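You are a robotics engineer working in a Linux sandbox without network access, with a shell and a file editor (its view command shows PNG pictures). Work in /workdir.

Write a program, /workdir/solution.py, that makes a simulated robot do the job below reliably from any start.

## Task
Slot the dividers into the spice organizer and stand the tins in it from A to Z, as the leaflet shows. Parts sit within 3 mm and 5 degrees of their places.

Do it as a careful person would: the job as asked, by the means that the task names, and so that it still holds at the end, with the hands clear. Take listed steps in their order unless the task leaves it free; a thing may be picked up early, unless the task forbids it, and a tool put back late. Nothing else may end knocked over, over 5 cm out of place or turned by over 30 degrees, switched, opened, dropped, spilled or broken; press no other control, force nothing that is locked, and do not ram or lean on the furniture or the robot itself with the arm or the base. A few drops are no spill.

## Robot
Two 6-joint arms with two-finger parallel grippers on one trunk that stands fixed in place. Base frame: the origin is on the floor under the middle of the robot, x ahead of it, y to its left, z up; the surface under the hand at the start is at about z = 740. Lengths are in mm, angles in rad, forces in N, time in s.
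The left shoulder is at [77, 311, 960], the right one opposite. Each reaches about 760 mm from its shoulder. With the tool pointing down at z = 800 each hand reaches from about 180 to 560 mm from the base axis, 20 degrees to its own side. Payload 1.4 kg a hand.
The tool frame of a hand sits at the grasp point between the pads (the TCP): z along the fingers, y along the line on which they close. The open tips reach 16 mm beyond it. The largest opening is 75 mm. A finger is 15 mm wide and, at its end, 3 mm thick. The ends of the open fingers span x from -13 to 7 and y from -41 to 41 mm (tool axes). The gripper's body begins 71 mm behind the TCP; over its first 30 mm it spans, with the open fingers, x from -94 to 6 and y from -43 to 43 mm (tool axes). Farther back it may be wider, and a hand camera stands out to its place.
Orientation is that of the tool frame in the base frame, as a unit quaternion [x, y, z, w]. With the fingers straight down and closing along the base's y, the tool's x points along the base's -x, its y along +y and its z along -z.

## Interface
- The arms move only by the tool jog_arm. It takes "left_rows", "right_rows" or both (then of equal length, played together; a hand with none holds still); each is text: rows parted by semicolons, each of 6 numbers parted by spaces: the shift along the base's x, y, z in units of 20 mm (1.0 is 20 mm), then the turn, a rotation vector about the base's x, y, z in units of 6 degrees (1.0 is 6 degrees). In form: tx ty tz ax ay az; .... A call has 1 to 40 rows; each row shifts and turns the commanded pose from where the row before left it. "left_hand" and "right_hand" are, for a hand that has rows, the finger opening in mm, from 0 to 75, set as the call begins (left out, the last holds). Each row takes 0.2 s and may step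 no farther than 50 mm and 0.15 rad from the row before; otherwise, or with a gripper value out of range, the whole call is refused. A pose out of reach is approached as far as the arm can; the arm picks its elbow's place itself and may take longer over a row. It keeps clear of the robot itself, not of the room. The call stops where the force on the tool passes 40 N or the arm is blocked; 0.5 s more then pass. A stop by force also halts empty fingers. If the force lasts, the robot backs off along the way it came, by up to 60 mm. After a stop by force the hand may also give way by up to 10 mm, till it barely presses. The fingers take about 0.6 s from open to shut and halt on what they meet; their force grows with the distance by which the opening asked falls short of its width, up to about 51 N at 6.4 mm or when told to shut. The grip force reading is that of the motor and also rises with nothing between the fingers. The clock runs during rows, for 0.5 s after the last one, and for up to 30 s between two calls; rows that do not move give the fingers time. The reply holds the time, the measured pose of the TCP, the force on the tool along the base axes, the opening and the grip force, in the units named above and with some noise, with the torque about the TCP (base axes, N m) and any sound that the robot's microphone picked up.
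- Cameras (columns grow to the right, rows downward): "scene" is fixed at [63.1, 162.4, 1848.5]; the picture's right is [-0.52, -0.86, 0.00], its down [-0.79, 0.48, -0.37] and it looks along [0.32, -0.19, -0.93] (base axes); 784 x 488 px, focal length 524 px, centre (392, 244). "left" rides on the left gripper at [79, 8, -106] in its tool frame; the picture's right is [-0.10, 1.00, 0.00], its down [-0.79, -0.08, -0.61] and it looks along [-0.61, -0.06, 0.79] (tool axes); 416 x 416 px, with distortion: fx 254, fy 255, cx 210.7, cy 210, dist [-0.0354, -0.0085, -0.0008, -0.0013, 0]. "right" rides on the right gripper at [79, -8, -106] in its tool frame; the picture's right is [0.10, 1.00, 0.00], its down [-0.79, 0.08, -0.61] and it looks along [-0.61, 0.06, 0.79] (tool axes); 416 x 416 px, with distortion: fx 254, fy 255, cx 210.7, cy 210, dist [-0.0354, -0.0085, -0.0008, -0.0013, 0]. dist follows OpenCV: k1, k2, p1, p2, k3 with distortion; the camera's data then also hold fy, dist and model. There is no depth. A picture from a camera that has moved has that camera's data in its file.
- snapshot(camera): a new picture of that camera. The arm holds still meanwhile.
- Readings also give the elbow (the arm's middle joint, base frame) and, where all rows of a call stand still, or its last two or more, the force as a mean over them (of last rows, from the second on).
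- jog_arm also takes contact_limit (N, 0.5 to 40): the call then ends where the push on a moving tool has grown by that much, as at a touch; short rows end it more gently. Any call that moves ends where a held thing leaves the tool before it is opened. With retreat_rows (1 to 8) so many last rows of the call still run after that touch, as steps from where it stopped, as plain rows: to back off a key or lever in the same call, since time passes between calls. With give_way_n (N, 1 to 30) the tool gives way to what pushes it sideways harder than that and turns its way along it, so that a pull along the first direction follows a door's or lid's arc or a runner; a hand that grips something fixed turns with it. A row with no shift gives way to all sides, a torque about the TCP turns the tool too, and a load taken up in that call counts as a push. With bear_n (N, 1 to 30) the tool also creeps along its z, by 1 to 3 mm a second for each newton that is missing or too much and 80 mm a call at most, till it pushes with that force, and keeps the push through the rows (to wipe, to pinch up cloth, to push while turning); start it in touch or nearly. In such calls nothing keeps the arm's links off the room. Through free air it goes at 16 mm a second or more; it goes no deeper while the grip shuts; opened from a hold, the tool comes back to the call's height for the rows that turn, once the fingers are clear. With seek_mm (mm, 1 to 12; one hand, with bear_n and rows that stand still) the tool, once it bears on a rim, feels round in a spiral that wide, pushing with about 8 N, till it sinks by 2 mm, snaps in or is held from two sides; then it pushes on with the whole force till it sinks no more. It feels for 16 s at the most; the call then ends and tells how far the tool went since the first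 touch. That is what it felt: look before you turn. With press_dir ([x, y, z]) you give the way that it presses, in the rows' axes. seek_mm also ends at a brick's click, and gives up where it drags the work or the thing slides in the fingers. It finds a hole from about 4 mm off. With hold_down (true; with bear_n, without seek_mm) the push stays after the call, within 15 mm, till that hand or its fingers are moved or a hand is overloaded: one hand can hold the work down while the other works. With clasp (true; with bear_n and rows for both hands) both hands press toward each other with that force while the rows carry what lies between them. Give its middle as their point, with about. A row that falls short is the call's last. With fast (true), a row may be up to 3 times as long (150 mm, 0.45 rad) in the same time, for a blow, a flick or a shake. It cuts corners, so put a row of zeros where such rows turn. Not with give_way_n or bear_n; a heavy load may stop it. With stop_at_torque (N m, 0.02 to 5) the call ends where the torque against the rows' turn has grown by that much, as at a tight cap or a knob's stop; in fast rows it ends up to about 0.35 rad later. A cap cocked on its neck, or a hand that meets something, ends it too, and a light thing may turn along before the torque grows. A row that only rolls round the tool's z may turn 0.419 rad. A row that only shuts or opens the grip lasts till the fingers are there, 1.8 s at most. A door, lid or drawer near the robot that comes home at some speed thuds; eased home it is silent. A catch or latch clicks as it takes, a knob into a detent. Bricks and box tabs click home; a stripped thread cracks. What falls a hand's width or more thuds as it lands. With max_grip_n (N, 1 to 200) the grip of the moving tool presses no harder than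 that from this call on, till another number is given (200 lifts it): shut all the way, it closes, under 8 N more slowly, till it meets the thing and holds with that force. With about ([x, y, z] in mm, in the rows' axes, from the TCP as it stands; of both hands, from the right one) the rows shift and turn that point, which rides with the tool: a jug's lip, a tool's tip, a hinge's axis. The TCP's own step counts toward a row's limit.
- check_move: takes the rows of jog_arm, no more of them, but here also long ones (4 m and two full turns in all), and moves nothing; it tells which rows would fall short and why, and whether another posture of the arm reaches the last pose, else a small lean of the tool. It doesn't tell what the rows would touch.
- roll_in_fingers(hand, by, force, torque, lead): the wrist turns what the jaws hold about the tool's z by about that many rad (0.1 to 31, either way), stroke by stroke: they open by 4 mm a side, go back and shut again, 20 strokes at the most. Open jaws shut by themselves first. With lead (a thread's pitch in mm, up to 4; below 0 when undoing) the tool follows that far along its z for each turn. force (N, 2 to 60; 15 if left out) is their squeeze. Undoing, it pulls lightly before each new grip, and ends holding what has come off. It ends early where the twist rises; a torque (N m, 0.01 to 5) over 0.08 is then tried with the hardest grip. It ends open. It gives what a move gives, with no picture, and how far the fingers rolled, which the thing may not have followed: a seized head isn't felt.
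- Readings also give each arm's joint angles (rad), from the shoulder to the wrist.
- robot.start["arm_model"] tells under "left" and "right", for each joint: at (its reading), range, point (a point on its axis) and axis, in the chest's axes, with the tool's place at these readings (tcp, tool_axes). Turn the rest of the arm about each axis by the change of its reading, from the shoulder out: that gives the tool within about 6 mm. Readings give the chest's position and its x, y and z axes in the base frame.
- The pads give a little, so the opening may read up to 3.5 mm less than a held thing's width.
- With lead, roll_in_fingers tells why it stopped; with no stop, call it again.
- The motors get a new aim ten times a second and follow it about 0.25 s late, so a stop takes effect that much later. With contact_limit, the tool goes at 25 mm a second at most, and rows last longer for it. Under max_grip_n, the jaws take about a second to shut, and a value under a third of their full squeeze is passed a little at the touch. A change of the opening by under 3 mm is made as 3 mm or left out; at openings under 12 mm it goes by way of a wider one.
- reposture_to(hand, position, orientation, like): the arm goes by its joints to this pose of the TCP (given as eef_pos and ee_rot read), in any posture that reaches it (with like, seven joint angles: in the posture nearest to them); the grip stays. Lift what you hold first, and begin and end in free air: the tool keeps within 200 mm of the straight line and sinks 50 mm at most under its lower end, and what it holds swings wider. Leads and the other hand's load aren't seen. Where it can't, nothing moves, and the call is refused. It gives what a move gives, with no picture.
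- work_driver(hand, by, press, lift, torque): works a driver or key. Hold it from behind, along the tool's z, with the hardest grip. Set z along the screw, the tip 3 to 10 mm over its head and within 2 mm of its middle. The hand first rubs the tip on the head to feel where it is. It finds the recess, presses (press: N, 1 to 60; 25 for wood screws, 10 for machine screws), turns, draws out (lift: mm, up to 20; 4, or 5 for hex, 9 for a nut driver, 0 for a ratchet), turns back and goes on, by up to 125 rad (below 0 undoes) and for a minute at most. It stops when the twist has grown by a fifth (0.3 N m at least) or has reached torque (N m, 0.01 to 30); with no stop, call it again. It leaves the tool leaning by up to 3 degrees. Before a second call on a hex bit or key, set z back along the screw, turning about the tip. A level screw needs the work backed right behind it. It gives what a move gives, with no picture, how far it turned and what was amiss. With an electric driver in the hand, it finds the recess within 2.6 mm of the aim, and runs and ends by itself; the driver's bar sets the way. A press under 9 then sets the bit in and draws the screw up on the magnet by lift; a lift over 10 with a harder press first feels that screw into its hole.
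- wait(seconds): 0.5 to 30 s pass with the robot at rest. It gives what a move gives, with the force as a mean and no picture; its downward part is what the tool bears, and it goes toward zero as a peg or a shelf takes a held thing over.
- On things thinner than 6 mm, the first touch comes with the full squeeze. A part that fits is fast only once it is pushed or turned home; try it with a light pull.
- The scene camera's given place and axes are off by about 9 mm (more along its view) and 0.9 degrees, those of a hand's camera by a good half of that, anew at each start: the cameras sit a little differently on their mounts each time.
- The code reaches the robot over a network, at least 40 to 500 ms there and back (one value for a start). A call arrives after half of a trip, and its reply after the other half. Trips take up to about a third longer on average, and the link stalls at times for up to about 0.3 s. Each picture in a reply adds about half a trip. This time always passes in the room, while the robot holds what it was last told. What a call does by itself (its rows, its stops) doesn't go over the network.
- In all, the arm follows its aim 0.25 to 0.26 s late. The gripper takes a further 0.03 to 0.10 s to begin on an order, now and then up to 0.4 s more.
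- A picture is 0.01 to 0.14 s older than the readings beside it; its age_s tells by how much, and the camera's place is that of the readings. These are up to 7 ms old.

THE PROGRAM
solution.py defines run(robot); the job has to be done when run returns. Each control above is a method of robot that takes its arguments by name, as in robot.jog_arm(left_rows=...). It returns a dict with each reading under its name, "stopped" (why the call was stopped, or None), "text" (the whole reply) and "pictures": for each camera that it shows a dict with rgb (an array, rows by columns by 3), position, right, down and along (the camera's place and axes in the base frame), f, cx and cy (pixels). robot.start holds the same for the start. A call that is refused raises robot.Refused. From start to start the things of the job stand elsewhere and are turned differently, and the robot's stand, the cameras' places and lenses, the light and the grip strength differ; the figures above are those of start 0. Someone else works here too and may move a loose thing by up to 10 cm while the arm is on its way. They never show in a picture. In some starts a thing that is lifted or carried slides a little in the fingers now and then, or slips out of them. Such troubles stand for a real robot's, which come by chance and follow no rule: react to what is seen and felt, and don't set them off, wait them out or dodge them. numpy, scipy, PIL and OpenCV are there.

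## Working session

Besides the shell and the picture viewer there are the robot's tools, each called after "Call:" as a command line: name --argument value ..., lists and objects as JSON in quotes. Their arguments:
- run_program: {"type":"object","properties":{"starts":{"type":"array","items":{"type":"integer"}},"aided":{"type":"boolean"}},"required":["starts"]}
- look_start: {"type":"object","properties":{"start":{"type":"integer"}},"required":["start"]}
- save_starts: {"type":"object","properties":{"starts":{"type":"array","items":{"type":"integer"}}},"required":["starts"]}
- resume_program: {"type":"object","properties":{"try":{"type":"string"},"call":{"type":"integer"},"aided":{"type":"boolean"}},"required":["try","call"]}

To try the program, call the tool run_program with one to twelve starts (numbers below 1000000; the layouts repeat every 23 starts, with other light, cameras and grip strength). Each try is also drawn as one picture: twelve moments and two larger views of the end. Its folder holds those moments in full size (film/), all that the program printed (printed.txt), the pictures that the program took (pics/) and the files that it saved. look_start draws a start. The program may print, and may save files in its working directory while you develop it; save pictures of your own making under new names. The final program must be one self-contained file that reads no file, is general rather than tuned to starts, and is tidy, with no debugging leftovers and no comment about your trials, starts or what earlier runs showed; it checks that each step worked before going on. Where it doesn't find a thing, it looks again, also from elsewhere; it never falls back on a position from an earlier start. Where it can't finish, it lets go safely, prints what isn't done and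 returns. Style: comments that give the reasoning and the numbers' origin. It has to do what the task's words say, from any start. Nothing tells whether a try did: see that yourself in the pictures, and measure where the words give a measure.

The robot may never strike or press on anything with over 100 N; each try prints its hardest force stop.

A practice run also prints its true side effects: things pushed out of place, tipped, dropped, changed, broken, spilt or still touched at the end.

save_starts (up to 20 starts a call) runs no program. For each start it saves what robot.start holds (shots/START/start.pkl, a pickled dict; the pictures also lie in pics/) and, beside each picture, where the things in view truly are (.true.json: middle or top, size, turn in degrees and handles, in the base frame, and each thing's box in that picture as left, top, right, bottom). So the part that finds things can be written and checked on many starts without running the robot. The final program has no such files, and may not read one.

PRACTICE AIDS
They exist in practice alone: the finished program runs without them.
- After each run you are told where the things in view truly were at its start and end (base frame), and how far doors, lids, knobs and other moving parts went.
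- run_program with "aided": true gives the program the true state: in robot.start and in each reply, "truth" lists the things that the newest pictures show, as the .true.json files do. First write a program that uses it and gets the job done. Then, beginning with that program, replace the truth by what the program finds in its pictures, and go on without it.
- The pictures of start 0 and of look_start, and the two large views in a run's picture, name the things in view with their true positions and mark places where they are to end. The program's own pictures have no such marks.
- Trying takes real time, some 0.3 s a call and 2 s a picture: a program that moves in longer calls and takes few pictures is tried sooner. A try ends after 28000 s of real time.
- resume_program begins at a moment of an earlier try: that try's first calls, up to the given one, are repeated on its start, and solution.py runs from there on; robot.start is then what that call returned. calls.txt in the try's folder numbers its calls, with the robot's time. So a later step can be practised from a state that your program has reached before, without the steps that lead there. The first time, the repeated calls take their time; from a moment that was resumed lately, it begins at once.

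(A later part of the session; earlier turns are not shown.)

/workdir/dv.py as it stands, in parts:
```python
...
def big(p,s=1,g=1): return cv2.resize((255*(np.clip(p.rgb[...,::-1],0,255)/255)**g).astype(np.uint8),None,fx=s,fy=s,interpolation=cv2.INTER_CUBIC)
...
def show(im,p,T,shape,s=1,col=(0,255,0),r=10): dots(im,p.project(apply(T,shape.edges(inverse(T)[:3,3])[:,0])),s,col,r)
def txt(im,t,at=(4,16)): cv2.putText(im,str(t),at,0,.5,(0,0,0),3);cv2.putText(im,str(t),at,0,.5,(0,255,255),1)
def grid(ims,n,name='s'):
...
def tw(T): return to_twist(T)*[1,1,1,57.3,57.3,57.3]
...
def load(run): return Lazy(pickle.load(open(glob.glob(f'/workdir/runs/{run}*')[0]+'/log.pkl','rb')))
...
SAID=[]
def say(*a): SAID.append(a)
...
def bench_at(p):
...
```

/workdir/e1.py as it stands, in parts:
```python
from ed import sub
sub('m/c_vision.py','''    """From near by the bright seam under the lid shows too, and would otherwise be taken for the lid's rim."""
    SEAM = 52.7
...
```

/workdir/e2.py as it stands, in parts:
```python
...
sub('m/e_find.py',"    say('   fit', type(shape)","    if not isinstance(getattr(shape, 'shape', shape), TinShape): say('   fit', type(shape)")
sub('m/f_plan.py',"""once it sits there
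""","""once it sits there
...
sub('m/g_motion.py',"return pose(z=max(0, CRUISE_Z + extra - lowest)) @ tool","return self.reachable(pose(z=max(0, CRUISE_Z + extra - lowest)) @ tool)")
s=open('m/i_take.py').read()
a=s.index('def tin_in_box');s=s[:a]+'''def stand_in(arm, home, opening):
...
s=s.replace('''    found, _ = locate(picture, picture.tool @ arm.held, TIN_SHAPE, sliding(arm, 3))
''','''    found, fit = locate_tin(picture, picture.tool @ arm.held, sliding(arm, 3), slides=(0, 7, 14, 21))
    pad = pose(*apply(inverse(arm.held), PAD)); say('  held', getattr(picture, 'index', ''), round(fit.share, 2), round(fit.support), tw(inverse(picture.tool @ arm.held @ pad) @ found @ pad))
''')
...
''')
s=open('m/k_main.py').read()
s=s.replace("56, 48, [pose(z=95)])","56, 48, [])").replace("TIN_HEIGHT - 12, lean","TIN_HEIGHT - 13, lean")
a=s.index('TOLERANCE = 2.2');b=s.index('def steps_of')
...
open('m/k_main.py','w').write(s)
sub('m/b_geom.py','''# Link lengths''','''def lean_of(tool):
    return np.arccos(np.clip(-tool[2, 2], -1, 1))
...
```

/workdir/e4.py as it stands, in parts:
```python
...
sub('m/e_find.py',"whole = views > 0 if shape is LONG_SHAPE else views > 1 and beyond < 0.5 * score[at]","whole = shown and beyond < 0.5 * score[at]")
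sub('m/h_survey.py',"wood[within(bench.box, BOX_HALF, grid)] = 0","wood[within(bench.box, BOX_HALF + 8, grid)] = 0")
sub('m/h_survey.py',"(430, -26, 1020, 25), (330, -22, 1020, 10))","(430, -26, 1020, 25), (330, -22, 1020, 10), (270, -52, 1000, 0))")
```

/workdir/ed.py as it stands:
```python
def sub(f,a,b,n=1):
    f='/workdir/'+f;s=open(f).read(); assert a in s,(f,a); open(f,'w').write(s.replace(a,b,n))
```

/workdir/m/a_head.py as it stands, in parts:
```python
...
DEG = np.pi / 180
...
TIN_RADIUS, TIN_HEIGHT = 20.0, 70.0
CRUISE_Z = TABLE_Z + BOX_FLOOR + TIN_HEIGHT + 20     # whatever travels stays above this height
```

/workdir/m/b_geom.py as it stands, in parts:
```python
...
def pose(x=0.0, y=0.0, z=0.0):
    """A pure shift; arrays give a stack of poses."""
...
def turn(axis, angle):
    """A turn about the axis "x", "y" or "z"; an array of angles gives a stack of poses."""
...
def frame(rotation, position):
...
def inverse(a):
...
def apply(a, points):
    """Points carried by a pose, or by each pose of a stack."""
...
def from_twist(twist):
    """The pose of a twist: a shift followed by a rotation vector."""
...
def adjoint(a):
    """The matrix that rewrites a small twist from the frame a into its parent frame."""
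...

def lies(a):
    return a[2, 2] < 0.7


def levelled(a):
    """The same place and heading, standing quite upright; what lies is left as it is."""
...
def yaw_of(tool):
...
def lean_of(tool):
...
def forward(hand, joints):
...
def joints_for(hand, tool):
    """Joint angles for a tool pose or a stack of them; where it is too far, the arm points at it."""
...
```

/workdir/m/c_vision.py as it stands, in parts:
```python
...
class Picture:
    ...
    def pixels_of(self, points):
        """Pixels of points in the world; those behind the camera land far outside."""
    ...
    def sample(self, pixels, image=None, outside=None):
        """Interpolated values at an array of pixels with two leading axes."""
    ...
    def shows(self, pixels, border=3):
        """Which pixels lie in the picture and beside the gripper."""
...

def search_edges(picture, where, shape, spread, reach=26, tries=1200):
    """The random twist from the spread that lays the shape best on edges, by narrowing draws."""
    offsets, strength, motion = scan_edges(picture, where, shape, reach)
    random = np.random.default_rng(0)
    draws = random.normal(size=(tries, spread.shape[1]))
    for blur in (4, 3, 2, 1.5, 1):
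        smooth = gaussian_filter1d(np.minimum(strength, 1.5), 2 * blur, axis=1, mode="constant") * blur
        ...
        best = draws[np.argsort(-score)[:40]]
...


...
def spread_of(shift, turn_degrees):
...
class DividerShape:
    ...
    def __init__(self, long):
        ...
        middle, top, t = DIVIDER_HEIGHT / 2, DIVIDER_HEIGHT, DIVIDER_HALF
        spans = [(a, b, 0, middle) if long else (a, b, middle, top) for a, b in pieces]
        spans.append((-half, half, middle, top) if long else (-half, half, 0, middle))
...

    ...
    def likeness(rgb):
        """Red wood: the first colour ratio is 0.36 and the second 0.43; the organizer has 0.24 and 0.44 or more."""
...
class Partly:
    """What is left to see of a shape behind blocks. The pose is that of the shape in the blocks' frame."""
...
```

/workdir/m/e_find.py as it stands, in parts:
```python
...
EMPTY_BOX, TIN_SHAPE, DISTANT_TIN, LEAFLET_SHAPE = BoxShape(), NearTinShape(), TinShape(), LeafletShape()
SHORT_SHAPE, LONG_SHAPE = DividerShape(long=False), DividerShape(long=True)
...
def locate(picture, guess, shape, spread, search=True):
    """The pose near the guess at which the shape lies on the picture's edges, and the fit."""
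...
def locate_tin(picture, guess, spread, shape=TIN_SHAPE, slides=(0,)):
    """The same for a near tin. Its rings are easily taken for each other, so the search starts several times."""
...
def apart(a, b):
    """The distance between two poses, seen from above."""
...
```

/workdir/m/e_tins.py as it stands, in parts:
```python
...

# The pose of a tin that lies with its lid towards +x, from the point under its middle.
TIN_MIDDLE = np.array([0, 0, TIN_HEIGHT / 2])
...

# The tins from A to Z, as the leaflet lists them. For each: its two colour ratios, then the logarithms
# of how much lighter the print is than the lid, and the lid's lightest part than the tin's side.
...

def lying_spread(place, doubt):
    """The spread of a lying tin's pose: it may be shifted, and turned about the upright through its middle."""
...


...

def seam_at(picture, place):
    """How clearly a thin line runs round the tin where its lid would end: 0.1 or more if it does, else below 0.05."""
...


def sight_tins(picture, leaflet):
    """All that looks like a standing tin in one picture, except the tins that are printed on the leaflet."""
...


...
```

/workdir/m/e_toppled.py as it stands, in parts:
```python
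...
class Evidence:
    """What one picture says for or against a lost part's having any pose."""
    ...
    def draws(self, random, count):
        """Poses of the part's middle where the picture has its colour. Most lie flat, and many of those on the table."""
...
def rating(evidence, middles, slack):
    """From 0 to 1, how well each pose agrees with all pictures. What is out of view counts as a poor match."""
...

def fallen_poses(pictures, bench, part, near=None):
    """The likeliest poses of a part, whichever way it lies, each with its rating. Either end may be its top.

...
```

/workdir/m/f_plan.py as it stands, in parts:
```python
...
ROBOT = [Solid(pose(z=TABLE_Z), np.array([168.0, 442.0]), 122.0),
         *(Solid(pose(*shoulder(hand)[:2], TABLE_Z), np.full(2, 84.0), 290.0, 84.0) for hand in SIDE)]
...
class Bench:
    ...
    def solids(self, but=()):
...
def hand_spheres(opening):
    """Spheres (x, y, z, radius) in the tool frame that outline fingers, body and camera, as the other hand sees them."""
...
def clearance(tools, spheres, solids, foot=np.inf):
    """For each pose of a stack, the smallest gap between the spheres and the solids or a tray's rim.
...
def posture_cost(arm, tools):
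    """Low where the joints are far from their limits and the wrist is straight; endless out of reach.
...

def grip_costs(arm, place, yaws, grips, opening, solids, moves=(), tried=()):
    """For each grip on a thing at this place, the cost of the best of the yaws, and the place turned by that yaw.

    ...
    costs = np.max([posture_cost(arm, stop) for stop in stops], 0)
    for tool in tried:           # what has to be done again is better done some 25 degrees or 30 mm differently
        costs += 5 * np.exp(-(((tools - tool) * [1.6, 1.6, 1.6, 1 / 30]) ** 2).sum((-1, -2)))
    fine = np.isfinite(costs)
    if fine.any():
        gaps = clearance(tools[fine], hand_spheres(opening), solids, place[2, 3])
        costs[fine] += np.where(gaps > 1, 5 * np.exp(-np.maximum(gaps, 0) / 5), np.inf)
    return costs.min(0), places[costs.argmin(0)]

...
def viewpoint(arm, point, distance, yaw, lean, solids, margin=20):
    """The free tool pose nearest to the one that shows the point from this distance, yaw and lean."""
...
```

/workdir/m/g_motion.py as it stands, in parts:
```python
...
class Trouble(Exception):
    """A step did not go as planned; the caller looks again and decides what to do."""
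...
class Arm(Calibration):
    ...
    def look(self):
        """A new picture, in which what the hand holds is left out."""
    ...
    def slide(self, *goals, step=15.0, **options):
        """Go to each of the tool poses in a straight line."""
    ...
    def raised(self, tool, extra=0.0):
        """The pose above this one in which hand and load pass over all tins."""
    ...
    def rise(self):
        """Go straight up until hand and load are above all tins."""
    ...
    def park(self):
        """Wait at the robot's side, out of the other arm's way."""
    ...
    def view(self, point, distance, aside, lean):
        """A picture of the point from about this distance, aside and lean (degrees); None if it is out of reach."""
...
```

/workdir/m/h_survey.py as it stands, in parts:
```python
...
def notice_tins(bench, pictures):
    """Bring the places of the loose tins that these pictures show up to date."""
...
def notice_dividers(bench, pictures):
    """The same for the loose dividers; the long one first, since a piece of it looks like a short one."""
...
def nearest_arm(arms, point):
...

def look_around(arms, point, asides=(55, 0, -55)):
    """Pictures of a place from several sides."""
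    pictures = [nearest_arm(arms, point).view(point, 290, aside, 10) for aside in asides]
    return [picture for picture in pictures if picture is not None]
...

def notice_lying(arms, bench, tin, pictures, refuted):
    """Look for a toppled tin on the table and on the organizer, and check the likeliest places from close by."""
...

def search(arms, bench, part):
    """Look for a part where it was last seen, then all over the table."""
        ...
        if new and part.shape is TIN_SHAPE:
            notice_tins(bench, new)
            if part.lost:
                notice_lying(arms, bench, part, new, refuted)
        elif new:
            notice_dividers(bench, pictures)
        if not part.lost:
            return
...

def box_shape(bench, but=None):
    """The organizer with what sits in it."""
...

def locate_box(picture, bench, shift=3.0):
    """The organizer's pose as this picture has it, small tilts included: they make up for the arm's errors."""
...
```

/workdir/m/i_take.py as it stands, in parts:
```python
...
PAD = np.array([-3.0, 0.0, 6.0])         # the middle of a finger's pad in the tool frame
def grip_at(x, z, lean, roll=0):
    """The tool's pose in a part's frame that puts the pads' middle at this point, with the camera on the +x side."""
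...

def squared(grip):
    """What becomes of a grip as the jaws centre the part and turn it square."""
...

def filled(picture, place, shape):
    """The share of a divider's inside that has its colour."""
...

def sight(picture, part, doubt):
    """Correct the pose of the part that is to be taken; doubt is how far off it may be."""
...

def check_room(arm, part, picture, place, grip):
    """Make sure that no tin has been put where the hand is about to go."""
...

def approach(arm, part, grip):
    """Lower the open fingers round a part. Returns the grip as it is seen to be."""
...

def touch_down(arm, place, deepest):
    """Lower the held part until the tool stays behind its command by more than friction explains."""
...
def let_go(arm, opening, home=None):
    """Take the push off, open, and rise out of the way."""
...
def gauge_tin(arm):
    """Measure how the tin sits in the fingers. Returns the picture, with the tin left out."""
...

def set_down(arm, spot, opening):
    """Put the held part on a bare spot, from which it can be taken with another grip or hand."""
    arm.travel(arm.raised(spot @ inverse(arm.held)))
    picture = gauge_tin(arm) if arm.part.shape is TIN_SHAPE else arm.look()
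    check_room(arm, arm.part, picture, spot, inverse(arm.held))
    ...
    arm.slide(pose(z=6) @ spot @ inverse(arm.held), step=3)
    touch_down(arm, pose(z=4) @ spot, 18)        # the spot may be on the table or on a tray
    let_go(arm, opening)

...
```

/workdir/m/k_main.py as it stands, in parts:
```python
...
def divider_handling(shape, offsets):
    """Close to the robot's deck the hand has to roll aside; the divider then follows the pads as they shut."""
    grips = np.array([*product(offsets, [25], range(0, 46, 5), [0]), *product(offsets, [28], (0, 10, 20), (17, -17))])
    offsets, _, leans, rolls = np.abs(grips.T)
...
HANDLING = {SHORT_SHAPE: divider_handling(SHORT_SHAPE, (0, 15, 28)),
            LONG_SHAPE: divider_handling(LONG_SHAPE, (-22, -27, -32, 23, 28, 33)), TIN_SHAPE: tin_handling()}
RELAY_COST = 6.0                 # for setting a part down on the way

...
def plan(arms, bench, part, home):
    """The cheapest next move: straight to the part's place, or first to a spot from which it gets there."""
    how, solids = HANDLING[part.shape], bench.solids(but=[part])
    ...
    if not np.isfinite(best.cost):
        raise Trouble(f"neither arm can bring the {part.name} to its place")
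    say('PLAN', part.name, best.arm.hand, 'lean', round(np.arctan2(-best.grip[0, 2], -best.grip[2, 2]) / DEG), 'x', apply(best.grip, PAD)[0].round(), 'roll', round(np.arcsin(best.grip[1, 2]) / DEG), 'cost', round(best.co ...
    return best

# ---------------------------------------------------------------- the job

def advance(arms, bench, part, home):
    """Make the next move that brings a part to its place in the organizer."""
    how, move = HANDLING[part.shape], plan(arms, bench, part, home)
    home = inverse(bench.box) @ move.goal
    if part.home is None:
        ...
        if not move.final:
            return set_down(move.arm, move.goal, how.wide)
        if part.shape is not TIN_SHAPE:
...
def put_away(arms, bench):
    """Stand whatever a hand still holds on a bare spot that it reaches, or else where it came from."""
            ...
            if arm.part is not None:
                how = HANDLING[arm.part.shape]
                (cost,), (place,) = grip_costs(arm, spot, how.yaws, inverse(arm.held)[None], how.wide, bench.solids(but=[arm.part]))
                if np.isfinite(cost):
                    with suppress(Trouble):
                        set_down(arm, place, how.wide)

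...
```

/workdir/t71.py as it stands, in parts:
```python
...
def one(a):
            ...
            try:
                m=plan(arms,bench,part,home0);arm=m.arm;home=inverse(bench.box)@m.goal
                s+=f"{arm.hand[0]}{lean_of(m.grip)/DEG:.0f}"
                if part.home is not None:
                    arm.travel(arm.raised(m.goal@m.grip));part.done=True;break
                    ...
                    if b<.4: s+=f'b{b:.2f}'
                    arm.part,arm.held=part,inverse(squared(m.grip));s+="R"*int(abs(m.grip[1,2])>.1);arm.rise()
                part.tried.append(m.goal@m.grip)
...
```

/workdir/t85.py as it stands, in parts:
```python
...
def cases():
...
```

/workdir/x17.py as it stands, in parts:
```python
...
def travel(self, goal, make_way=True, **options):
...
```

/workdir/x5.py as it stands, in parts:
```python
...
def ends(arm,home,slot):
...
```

```bash
cd /workdir && cat > /tmp/e.py <<'E'
from ed import sub
import re
def cut(f,a,b):
    f='/workdir/'+f;s=open(f).read();i=s.index(a);j=s.index(b,i) if b else len(s);t=s[i:j];open(f,'w').write(s[:i]+s[j:]);return t
# geometry
sub('m/b_geom.py','''def lies(a):
    return a[2, 2] < 0.7
''','''def lies(a):
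    """Whether it is toppled or leans on something."""
    return a[2, 2] < np.cos(12 * DEG)
''')
# the old finder for lying tins goes
cut('m/e_tins.py','# The pose of a tin that lies with','# The tins from A to Z')
cut('m/e_tins.py','def lying_spread','def seam_at')
seam=cut('m/e_tins.py','def seam_at','def sight_tins')
cut('m/h_survey.py','def notice_lying','def search')
box=cut('m/h_survey.py','def box_shape','def locate_box')
cut('m/e_toppled.py','def fallen_poses',None)
open('m/e_toppled.py','a').write(box+'''def outside_box(shape, bench, part, place):
    """The part's shape less what the organizer and its contents hide, if the part has this pose."""
    return Partly(shape, box_shape(bench, but=part).blocks, inverse(bench.box) @ place)


def middle_of(shape, place):
    return apply(place, (0, 0, shape.height / 2))


def lying_spread(shape, place, doubt):
    """The spread of a fallen part's pose: it may be shifted, turned about its middle, and tilted a little."""
    turned = doubt * 45 / max(shape.half[0], shape.height / 2)
    return adjoint(inverse(place) @ pose(*middle_of(shape, place))) @ spread_of((doubt, doubt, 2), np.array([0.4, 0.4, 1]) * turned)


def fallen_poses(pictures, bench, part):
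    """The likeliest poses of a part, whichever way it lies, each with a score. Either end may be its top.

    Many random poses are rated, and the best of them are shaken less and less to find better ones beside them.
    """
    evidence, random = [Evidence(picture, bench, part) for picture in pictures], np.random.default_rng(0)
    width, length = part.shape.height / 2, max(part.shape.height / 2, part.shape.half[0])
    middles = np.vstack([one.draws(random, 30000 // len(evidence)) for one in evidence])
    middles = middles[np.argsort(-rating(evidence, middles, 5))[:300]]
    for keep, slack in ((150, 5), (80, 4), (50, 3.5), (30, 3), (30, 2.5), (30, 2), (30, 1.5), (5, 1.5)):
        count = 6000 // len(middles)
        x, y, z, roll, pitch, yaw = random.normal(size=(6, count, len(middles))) * np.linspace(0, 1.3 * slack, count)[:, None]
        shaken = middles @ pose(x, y, z) @ turn("x", roll / width) @ turn("y", pitch / length) @ turn("z", yaw / length)
        scores = rating(evidence, shaken.reshape(-1, 4, 4), slack).reshape(count, -1)
        order = np.argsort(-scores.max(0))
        middles, scores = shaken[scores.argmax(0)[order], order], scores.max(0)[order]
        # A few near copies of a good pose help to improve it; more would crowd out its rivals.
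        kept = np.tril(apart(middles[:, None], middles) < 20, -1).sum(1) < keep / 5
        middles, scores = middles[kept][:keep], scores[kept][:keep]
    # Wood grain and print can fake colour and contrast, but not edges that run all along the outline.
    found, shape = [], DISTANT_TIN if part.shape is TIN_SHAPE else part.shape
    for place, score in zip(middles @ pose(z=-width), scores):
        fits = [locate(picture, place, outside_box(shape, bench, part, place), lying_spread(shape, place, 1.5), False)[1]
                for picture in pictures]
        found.append((place, score * sum(fit.share * fit.support for fit in fits) / (sum(fit.support for fit in fits) + 5)))
    return sorted(found, key=lambda option: -option[1])


'''+seam+'''def notch_at(picture, shape, place):
    """How clearly there are gaps in the wood where a divider's notches would be, from 0 to 1."""
    points = [[(notch + aside, 0, z) for aside in np.arange(-4, 4.1)] for notch in shape.notches for z in shape.notch_heights]
    pixels = picture.pixels_of(apply(place, points))
    return np.mean(((1 - shape.likeness(picture.sample(pixels))) * picture.shows(pixels)).max(1))


def right_way_up(pictures, shape, place):
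    """The pose or the one with its other end on top, whichever has the tin's seam or the divider's notches."""
    places = place, place @ pose(z=shape.height) @ turn("x", np.pi)
    signs = [sum(seam_at(picture, place) if shape is TIN_SHAPE else notch_at(picture, shape, place) for picture in pictures)
             for place in places]
    say('  signs', np.round(signs, 2))
    return places[np.argmax(signs)]
''')
sub('m/c_vision.py','''        spans = [(a, b, 0, middle) if long''','''        self.notches, self.notch_heights = notches, np.array([5, 9, 13]) + (0 if long else 22)
        spans = [(a, b, 0, middle) if long''')
sub('m/h_survey.py','''def look_around(arms, point, asides=(55, 0, -55)):
    """Pictures of a place from several sides."""
    pictures = [nearest_arm(arms, point).view(point, 290, aside, 10) for aside in asides]''','''def look_around(arms, point, asides=(55, 0, -55), distance=290):
    """Pictures of a place from several sides."""
    pictures = [nearest_arm(arms, point).view(point, distance, aside, 10) for aside in asides]''')
sub('m/h_survey.py','def search(','''def notice_fallen(arms, bench, part, pictures, refuted):
    """Look for a part that may lie in any way, and check the likeliest places from close by.

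    From there the part itself scores 0.35 or more, and other things less than 0.25.
    """
    for place, score in fallen_poses(pictures, bench, part)[:2]:
        middle = middle_of(part.shape, place)
        if score > 0.2 and all(np.linalg.norm(middle - other) > 40 for other in refuted):
            close = look_around(arms, middle, distance=170 + 0.7 * part.shape.half[0])
            for place, near in fallen_poses(close, bench, part)[:1] if close else ():
                say('  FALLEN', middle, round(score, 2), middle_of(part.shape, place), round(near, 2), 'tilt', round(np.arccos(abs(place[2, 2])) / DEG), getattr(close[0], 'index', ''))
                if near > 0.3:
                    part.pose, part.lost = levelled(right_way_up(close, part.shape, place)), False
                    return
            refuted.append(middle)


def search(''')
sub('m/h_survey.py','''            notice_tins(bench, new)
            if part.lost:
                notice_lying(arms, bench, part, new, refuted)
        elif new:
            notice_dividers(bench, pictures)
''','''            notice_tins(bench, new)
        elif new:
            notice_dividers(bench, pictures)
        if new and (part.lost or len(part.tried) > 2):       # after several vain tries it may only seem to stand
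            notice_fallen(arms, bench, part, new, refuted)
''')
# planning
sub('m/f_plan.py','''        gaps = clearance(tools[fine], hand_spheres(opening), solids, place[2, 3])
''','''        # The robot keeps the hand off itself by the readings, which put it somewhere else.
        spheres, read = hand_spheres(opening), forward(arm.hand, arm.joints_for(tools[fine]))
        gaps = np.minimum(clearance(tools[fine], spheres, solids, place[2, 3]), clearance(read, spheres, ROBOT, -np.inf) + 2)
''')
# taking
cut('m/i_take.py','def squared','def filled')
sub('m/i_take.py','def filled','''def crosswise(grip):
    """Whether the jaws close along the part's height: on a divider's edges or a tin's ends."""
    return abs(grip[2, 1]) > 0.7


def squared(grip, shape):
    """What becomes of a grip as the jaws centre the part and turn it square."""
    axis, pad = 2 if crosswise(grip) else 1, apply(grip, PAD)
    pad[axis] = shape.height / 2 * crosswise(grip)
    rotation = np.cross(grip[:3, 1], np.eye(3)[axis] * np.sign(grip[axis, 1]))
    return from_twist(np.r_[pad, rotation]) @ frame(grip[:3, :3], 0) @ pose(*-PAD)


def filled''')
cut('m/i_take.py','def sight(','def check_room')
sub('m/i_take.py','def check_room','''def sight(arm, picture, part, doubt):
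    """Correct the pose of the part that is to be taken; doubt is how far off it may be."""
    round_one, shape = part.shape is TIN_SHAPE, outside_box(part.shape, arm.bench, part, part.pose)
    if lies(part.pose):
        spread = lying_spread(part.shape, part.pose, doubt)
    else:
        spread = spread_of((doubt, doubt, min(doubt, 3)), (0.4, 0.4, 0.01 if round_one else doubt / 2))
    if round_one:
        found, fit = locate_tin(picture, part.pose, spread, shape)
        say('   sight', getattr(picture, 'index', ''), round(fit.share, 2), round(fit.support), tw(inverse(part.pose) @ found))
    else:
        found, fit = locate(picture, part.pose, shape, spread, search=doubt > 2)
    if not round_one: say('   filled', filled(picture, found, part.shape))
    if fit.share < 0.22 or not (round_one or filled(picture, found, part.shape) > 0.4):
        part.lost = True
        raise Trouble(f"the {part.name} is not where it was")
    part.pose = levelled(found)


def check_room''')
cut('m/i_take.py','def approach(','def touch_down')
sub('m/i_take.py','def touch_down','''def before(place, grip, distance):
    """The tool's pose so far short of a grip: straight above it, or back along the fingers if the part is askew."""
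    return place @ grip @ pose(z=-distance) if lies(place) else pose(z=distance) @ place @ grip


def approach(arm, part, grip):
    """Bring the open fingers round a part. Returns the grip as it is seen to be."""
    arm.slide(before(part.pose, grip, 35), rest=0)
    for _ in range(3):
        if arm.slide(part.pose @ grip, step=8, rest=3) == "out of reach":
            # The robot keeps the hand off its own deck; the open jaws leave room to stand a little aside.
            arm.slide(pose(x=4) @ arm.aim, pose(x=4) @ part.pose @ grip, step=8, rest=3)
        sight(arm, arm.look(), part, 2)
        seen = inverse(part.pose) @ arm.tool
        say('  at grasp', tw(inverse(grip) @ seen))
        if np.abs(seen - grip)[:3, 3].max() < 7:         # half a pad's width
            return seen
    raise Trouble(f"the fingers do not get round the {part.name}")


def grasp(arm, part, grip, opening):
    """Close the fingers on a part that has just been sighted."""
    seen = approach(arm, part, grip)
    arm.grip(0)
    if abs(arm.opening + 1 - (part.shape.height if crosswise(grip) else 2 * part.shape.half[1])) > 3:
        say('  width', arm.opening)
        arm.grip(opening)
        part.lost = True
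        raise Trouble(f"the fingers missed the {part.name}")
    arm.part, arm.held = part, inverse(squared(seen, part.shape))


def take(arm, part, place, grip, opening):
    """Grasp a part and lift it. The place is its pose, turned so that the grip fits it."""
    hover, steep = arm.raised(before(place, grip, 45 * lies(place))), lies(place) or lean_of(grip) < 32 * DEG
    # From a hand that leans far, the camera sees the lids edge-on; so it first looks from higher up.
    first = None if steep else viewpoint(arm, apply(place, (0, 0, 50)), 200, yaw_of(hover), 25 * DEG, arm.bench.solids())
    arm.travel(hover if first is None else first, opening=opening)
    picture = arm.look()
    part.home, part.pose = None, place
    part.lost = part.shape is TIN_SHAPE and not lies(place)      # a standing tin has to be recognised once more
    check_room(arm, part, picture, place, grip)
    if part.lost or apart(part.pose, place) > 15:
        raise Trouble(f"the {part.name} is not where it was")
    part.pose = pose(*(part.pose - place)[:3, 3]) @ place
    if first is not None:
        arm.travel(arm.raised(part.pose @ grip))
        picture = arm.look()
    sight(arm, picture, part, 3 if part.shape is TIN_SHAPE else 4.5)
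    if posture_cost(arm, part.pose @ grip) > posture_cost(arm, place @ grip) + 1.5:
        raise Trouble(f"the {part.name} is harder to reach than it seemed")
    grasp(arm, part, grip, opening)
    arm.slide(pose(z=14) @ arm.aim, step=3, rest=0, touching=True)
    arm.rise()


def touch_down''')
sub('m/i_take.py','''def set_down(arm, spot, opening):''','''def set_down(arm, spot):''')
sub('m/i_take.py','''gauge_tin(arm) if arm.part.shape is TIN_SHAPE else arm.look()''','''gauge_tin(arm) if arm.part.shape is TIN_SHAPE and not crosswise(inverse(arm.held)) else arm.look()''')
sub('m/i_take.py','''on a tray
    let_go(arm, opening)''','''on a tray
    let_go(arm, min(arm.opening + 17, 75))''')
sub('m/k_main.py','set_down(move.arm, move.goal, how.wide)','set_down(move.arm, move.goal)')
sub('m/k_main.py','set_down(arm, place, how.wide)','set_down(arm, place)')
sub('m/k_main.py','''                how = HANDLING[arm.part.shape]
                (cost,), (place,) = grip_costs(arm, spot, how.yaws, inverse(arm.held)[None], how.wide, bench.solids(but=[arm.part]))
''','''                (cost,), (place,) = grip_costs(arm, spot, HANDLING[arm.part.shape].yaws, inverse(arm.held)[None],
                                               arm.opening + 17, bench.solids(but=[arm.part]))
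''')
sub('m/k_main.py','(0, 10, 20), (17, -17))','(0, 15), (17, -17, 28, -28))')
sub('m/k_main.py','''RELAY_COST = 6.0 ''','''# A tin that lies with its lid towards +x, from the point under its middle.
LYING = pose(z=TIN_RADIUS) @ turn("y", np.pi / 2) @ pose(z=-TIN_HEIGHT / 2)
RELAY_COST = 6.0 ''')
sub('m/k_main.py','''    """The cheapest next move: straight to the part's place, or first to a spot from which it gets there."""''','''    """The cheapest next move, if any: straight to the part's place, or first to a spot from which it gets there."""''')
sub('m/k_main.py','''        raise Trouble(f"neither arm can bring the {part.name} to its place")
    say('PLAN\'''','''        return None
    say('PLAN\'''')
sub('m/k_main.py','''# ---------------------------------------------------------------- the job
''','''# ---------------------------------------------------------------- picking up what has fallen

def take_crosswise(arms, bench, part):
    """Pinch a lying divider by its edges, or take a tin that lies close along something by its ends."""
    if part.shape is TIN_SHAPE:
        offsets, leans, opening, spare = np.zeros(1), np.zeros(1), 75, 0
    else:
        # The fingertips are to touch what it lies on, so that is left out of the check for room.
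        offsets = (28, 40) if part.shape is SHORT_SHAPE else (28, 82)
        offsets, leans = np.array(list(product(np.outer((1, -1), offsets).ravel(), (0, 15, 30, 45)))).T
        opening, spare = 54, 12
    grips = np.array([grip_at(x, part.shape.height / 2, lean, 90) @ pose(z=-5) for x, lean in zip(offsets, leans)])
    costs, places = zip(*[grip_costs(arm, pose(z=spare) @ part.pose, HANDLING[part.shape].yaws, grips, opening,
                                     bench.solids(but=[part]), tried=part.tried) for arm in arms])
    costs = np.array(costs) + (leans / 30) ** 2 + np.abs(np.abs(offsets) - 40) / 20
    k, grip = np.unravel_index(costs.argmin(), costs.shape)
    if not np.isfinite(costs[k, grip]):
        raise Trouble(f"neither hand gets at the {part.name}")
    place = pose(z=-spare) @ places[k][grip]
    say('CROSSWISE', arms[k].hand, offsets[grip], leans[grip], costs[k, grip].round(1), place[:3, 3])
    part.tried.append(place @ grips[grip])
    take(arms[k], part, place, grips[grip], opening)


def hands_apart(tools, openings):
    """The gap between two hands."""
    (first, second), (near, far) = zip(*[(apply(tool, spheres[:, :3]), spheres[:, 3])
                                         for tool, spheres in zip(tools, map(hand_spheres, openings))])
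    return (np.linalg.norm(first[:, None] - second, axis=-1) - near[:, None] - far).min()


def meeting(giver, opening):
    """A pose in the air for the pinched divider, and a grip with which the other hand can take it there."""
    taker, part, how = giver.other, giver.part, HANDLING[giver.part.shape]
    x, y, heading, roll = np.array(list(product((310, 380, 450), (-90, 0, 90), range(0, 360, 15), (30, 45, 60)))).T
    places = pose(x, y, CRUISE_Z + 50) @ turn("z", heading * DEG) @ turn("x", np.sign(giver.held[2, 1]) * -roll * DEG)
    grips = np.array([turn("z", yaw) @ grip for yaw in how.yaws for grip in how.grips])
    tools = places[:, None] @ grips
    costs = (posture_cost(giver, places @ inverse(giver.held))[:, None] + np.tile(how.costs, len(how.yaws)) / 3
             + np.maximum(posture_cost(taker, tools), posture_cost(taker, tools @ pose(z=-110))) + repeating(tools, part.tried))
    costs += [5 * np.exp(-hands_apart((inverse(giver.held), grip), (giver.opening, opening)) / 15) for grip in grips]
    options = []
    for place, grip in zip(*np.unravel_index(np.argsort(costs, axis=None)[:min(300, np.isfinite(costs).sum())], costs.shape)):
        both = places[place] @ inverse(giver.held), tools[place, grip]
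        read = [forward(arm.hand, arm.joints_for(tool)) for arm, tool in zip((giver, taker), both)]
        gap = min(hands_apart(both, (giver.opening, opening)), hands_apart(read, (giver.opening, opening)) - 10)
        if gap > 5 and clearance(both[0], giver.spheres(), giver.bench.solids(but=[part])) > 20:
            options.append((costs[place, grip] + 10 * np.exp(-gap / 10), place, grip, gap))
    if not options:
        raise Trouble(f"the hands cannot meet to pass the {part.name}")
    _, place, grip, gap = min(options)
    say('MEET', x[place], y[place], heading[place], roll[place], apply(grips[grip], PAD).round(), round(lean_of(grips[grip]) / DEG), 'gap', round(gap), 'cost', round(min(options)[0], 1))
    return places[place], grips[grip]


def pass_on(giver, opening=26):
    """Hand a divider that is pinched by its edges to the other hand, which takes it by its faces."""
    taker, part, lay = giver.other, giver.part, giver.part.pose
    place, grip = meeting(giver, opening)
    part.tried.append(place @ grip)
    taker.park()
    giver.travel(place @ inverse(giver.held))
    taker.travel(before(place, grip, 110), make_way=False, opening=opening)
    try:
        part.pose = giver.tool @ giver.held
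        taker.slide(before(part.pose, grip, 70))
        sight(taker, taker.look(), part, 4.5)
        grasp(taker, part, grip, opening)
    except Trouble:
        taker.slide(taker.aim @ pose(z=-60), before(place, grip, 110))
        raise
    finally:
        part.pose, part.lost = lay, False
    giver.part = None
    giver.grip(60)
    giver.slide(giver.aim @ pose(z=-110))
    giver.park()


# ---------------------------------------------------------------- the job
''')
sub('m/k_main.py','''    how, move = HANDLING[part.shape], plan(arms, bench, part, home)
''','''    holder = next((arm for arm in arms if arm.part is part), None)
    if holder is not None and crosswise(inverse(holder.held)):
        return put_away(arms, bench) if part.shape is TIN_SHAPE else pass_on(holder)
    how, move = HANDLING[part.shape], plan(arms, bench, part, home)
    if move is None and holder is None and lies(part.pose):
        return take_crosswise(arms, bench, part)
    if move is None:
        raise Trouble(f"neither arm can bring the {part.name} to its place")
''')
sub('m/f_plan.py','''    for tool in tried:           # what has to be done again is better done some 25 degrees or 30 mm differently
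        costs += 5 * np.exp(-(((tools - tool) * [1.6, 1.6, 1.6, 1 / 30]) ** 2).sum((-1, -2)))
''','''    costs += repeating(tools, tried)
''')
sub('m/f_plan.py','def grip_costs','''def repeating(tools, tried):
    """A cost for poses like those tried before: what is done again is better done 25 degrees or 30 mm differently."""
    return sum(5 * np.exp(-(((tools - tool) * [1.6, 1.6, 1.6, 1 / 30]) ** 2).sum((-1, -2))) for tool in tried)


def grip_costs''')
sub('t71.py','squared(m.grip)','squared(m.grip,part.shape)')
sub('t71.py',"m=plan(arms,bench,part,home0);arm","m=plan(arms,bench,part,home0)\n                if m is None: raise Trouble('none')\n                arm")
E
python /tmp/e.py; ./mk.sh; grep -n "TIN_MIDDLE\|OTHER_END_UP\|lying_cand\|sight_lying" m/*.py; cat > t87.py <<'E'
from t85 import *
def one(c):
    r,k,idx=c;P=load(r);ps=[P[i] for i in idx];b=bench_at(ps[0]);part=b.parts[k];t0=time.time()
    F=fallen_poses(ps,b,part);SAID.clear();T=right_way_up(ps,part.shape,F[0][0])
    line=f'{r[-2:]} {part.name[:6]} {time.time()-t0:.0f}s {np.round([s for _,s in F],2)} {middle_of(part.shape,T).round()} tilt {np.arccos(T[2,2])/DEG:.0f} {SAID[-1][1]}'
    im=big(ps[1],.9,.8);show(im,ps[1],inverse(ps[1].camera)@T,part.shape,.9,(0,255,0),12);txt(im,line[:12])
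    pickle.dump((T,k,ps[0].e),open(f'/tmp/fallen_{r}_{k}.pkl','wb'))
    return line,im
if __name__=='__main__':
    R=Pool(2).map(one,cases(),1);print('\n'.join(l for l,_ in R));grid([i[:280] for _,i in R],5)
E
python t87.py
```

```text
16 short  2s [0.41 0.11 0.1  0.04 0.04] [ 479. -144.  774.] tilt 86 [0.06 2.46]
16 short  2s [0.62 0.36 0.15 0.09 0.07] [ 516. -272.  743.] tilt 93 [2.71 0.67]
16 short  2s [0.5  0.3  0.29 0.11 0.1 ] [ 515. -273.  743.] tilt 92 [2.01 1.  ]
16 short  2s [0.58 0.35 0.22 0.07 0.05] [ 515. -272.  742.] tilt 94 [1.04 0.  ]
16 long d 2s [0.36 0.3  0.23 0.23 0.2 ] [ 521. -310.  749.] tilt 88 [0.95 0.05]
20 short  1s [0.42 0.1  0.04] [ 417. -168.  779.] tilt 78 [0.   0.81]
20 short  2s [0.31 0.27 0.07 0.03 0.02] [ 395. -301.  772.] tilt 87 [0.   2.42]
20 short  2s [0.43 0.35 0.22 0.04 0.03] [ 418. -168.  776.] tilt 78 [1.35 0.  ]
20 short  1s [0.29 0.1  0.07 0.03 0.02] [ 350. -489.  769.] tilt 33 [2.5  0.06]
20 long d 2s [0.4  0.21 0.19 0.19 0.17] [ 489. -349.  749.] tilt 90 [1.37 0.  ]
19 chili  2s [0.35 0.06 0.04 0.03 0.03] [314. -83. 763.] tilt 87 [0.03 0.24]
19 dill t 2s [0.14 0.14 0.07] [527.  87. 787.] tilt 38 [0.03 0.04]
19 fennel 2s [0.28 0.13 0.1  0.08 0.06] [455.  43. 803.] tilt 61 [0.03 0.01]
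19 ginger 2s [0.48 0.22 0.19 0.12 0.11] [518. 151. 760.] tilt 86 [0.37 0.06]
19 nutmeg 2s [0.41 0.19 0.18 0.17 0.16] [ 633. -176.  758.] tilt 89 [0.25 0.08]
19 oregan 2s [0.34 0.17 0.11 0.11 0.08] [497. -23. 806.] tilt 54 [0.01 0.  ]
19 pepper 2s [0.47 0.12 0.11 0.1  0.1 ] [547. 232. 761.] tilt 90 [0.06 1.71]
19 sumac  2s [0.3  0.19 0.09 0.07 0.04] [617.  79. 757.] tilt 85 [0.18 0.1 ]
19 turmer 2s [0.22 0.19 0.14 0.13 0.12] [434. -24. 836.] tilt 38 [0.02 0.04]
47 basil  2s [0.45 0.14 0.09] [444. -49. 802.] tilt 53 [0.35 0.02]
53 mace t 2s [0.46 0.06] [312. -63. 764.] tilt 83 [0.03 0.22]
61 pepper 2s [0.49 0.15 0.07] [652. 235. 759.] tilt 89 [0.74 0.07]
```

```bash
cd /workdir; ls; wc -l m/*.py; cat mk.sh; cat st.sh
```

```text
cal.pkl
cands.pkl
dv.py
e1.py
e2.py
e3.py
e4.py
ed.py
ev.py
fits.pkl
fits2.pkl
hd.py
lay.py
layouts.pkl
lg.sh
m
m_old1
m_old2
mk.sh
pics
pv.py
runs
shots
solution.py
src
st.sh
start0
sv.py
t1.py
t10.py
t11.py
t12.py
t13.py
t14.py
t15.py
t16.py
t17.py
t18.py
t19.py
t2.py
t20.py
t21.py
t22.py
t23.py
t24.py
t25.py
t26.py
t27.py
t28.py
t29.py
t3.py
t30.py
t31.py
t32.py
t33.py
t34.py
t35.py
t36.py
t37.py
t38.py
t4.py
t40.py
t41.py
t42.py
t43.py
t44.py
t45.py
t46.py
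t47.py
t48.py
t49.py
t5.py
t50.py
t51.py
t52.py
t53.py
t54.py
t55.py
t56.py
t57.py
t58.py
t59.py
t6.py
t60.py
t61.py
t62.py
t63.py
t64.py
t65.py
t66.py
t67.py
t68.py
t69.py
t7.py
t70.py
t71.py
t72.py
t73.py
t74.py
t75.py
t76.py
t77.py
t78.py
t79.py
t8.py
t80.py
t81.py
t82.py
t83.py
t84.py
t85.py
t86.py
t87.py
t9.py
th.sh
tr.py
v
x1.py
x10.py
x11.py
x12.py
x13.py
x14.py
x15.py
x16.py
x17.py
x18.py
x2.py
x3.py
x4.py
x5.py
x6.py
x7.py
x8.py
x9.py
z.py
    40 m/a_head.py
   153 m/b_geom.py
   402 m/c_vision.py
   140 m/d_calib.py
   151 m/e_find.py
    61 m/e_misc.py
   141 m/e_tins.py
   176 m/e_toppled.py
   168 m/f_plan.py
   214 m/g_motion.py
   167 m/h_survey.py
   264 m/i_take.py
   165 m/j_divider.py
   327 m/k_main.py
    62 m/z_dev.py
  2631 total
#!/bin/bash
# mk.sh extra.py : development build
cd /workdir; cat m/[a-y]_*.py m/z_dev.py "$@" > solution.py
#!/bin/bash
# st.sh RUN: threading outcomes, troubles, inspection
cd /workdir
for d in runs/$1*; do echo -n "$(basename $d): "; grep -E "^RESULT (short|long) div" $d/log.txt | awk '{printf "%s%s", ($2=="long"?"L":"s"), ($5=="True"?"+ ":"- ")}'; echo -n " centre: $(grep -cE '^RESULT .* tin' $d/log.txt) insp: $(grep -c 'CHECKPOINT.*inspect' $d/log.txt) relays: $(grep -c '^PLAN.*array' $d/log.txt)"; echo; grep -E 'TROUBLE|!!' $d/log.txt | cut -c1-130 | uniq -c | head -${2:-12}; grep -A12 Traceback $d/printed.txt | cut -c1-200; done
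```

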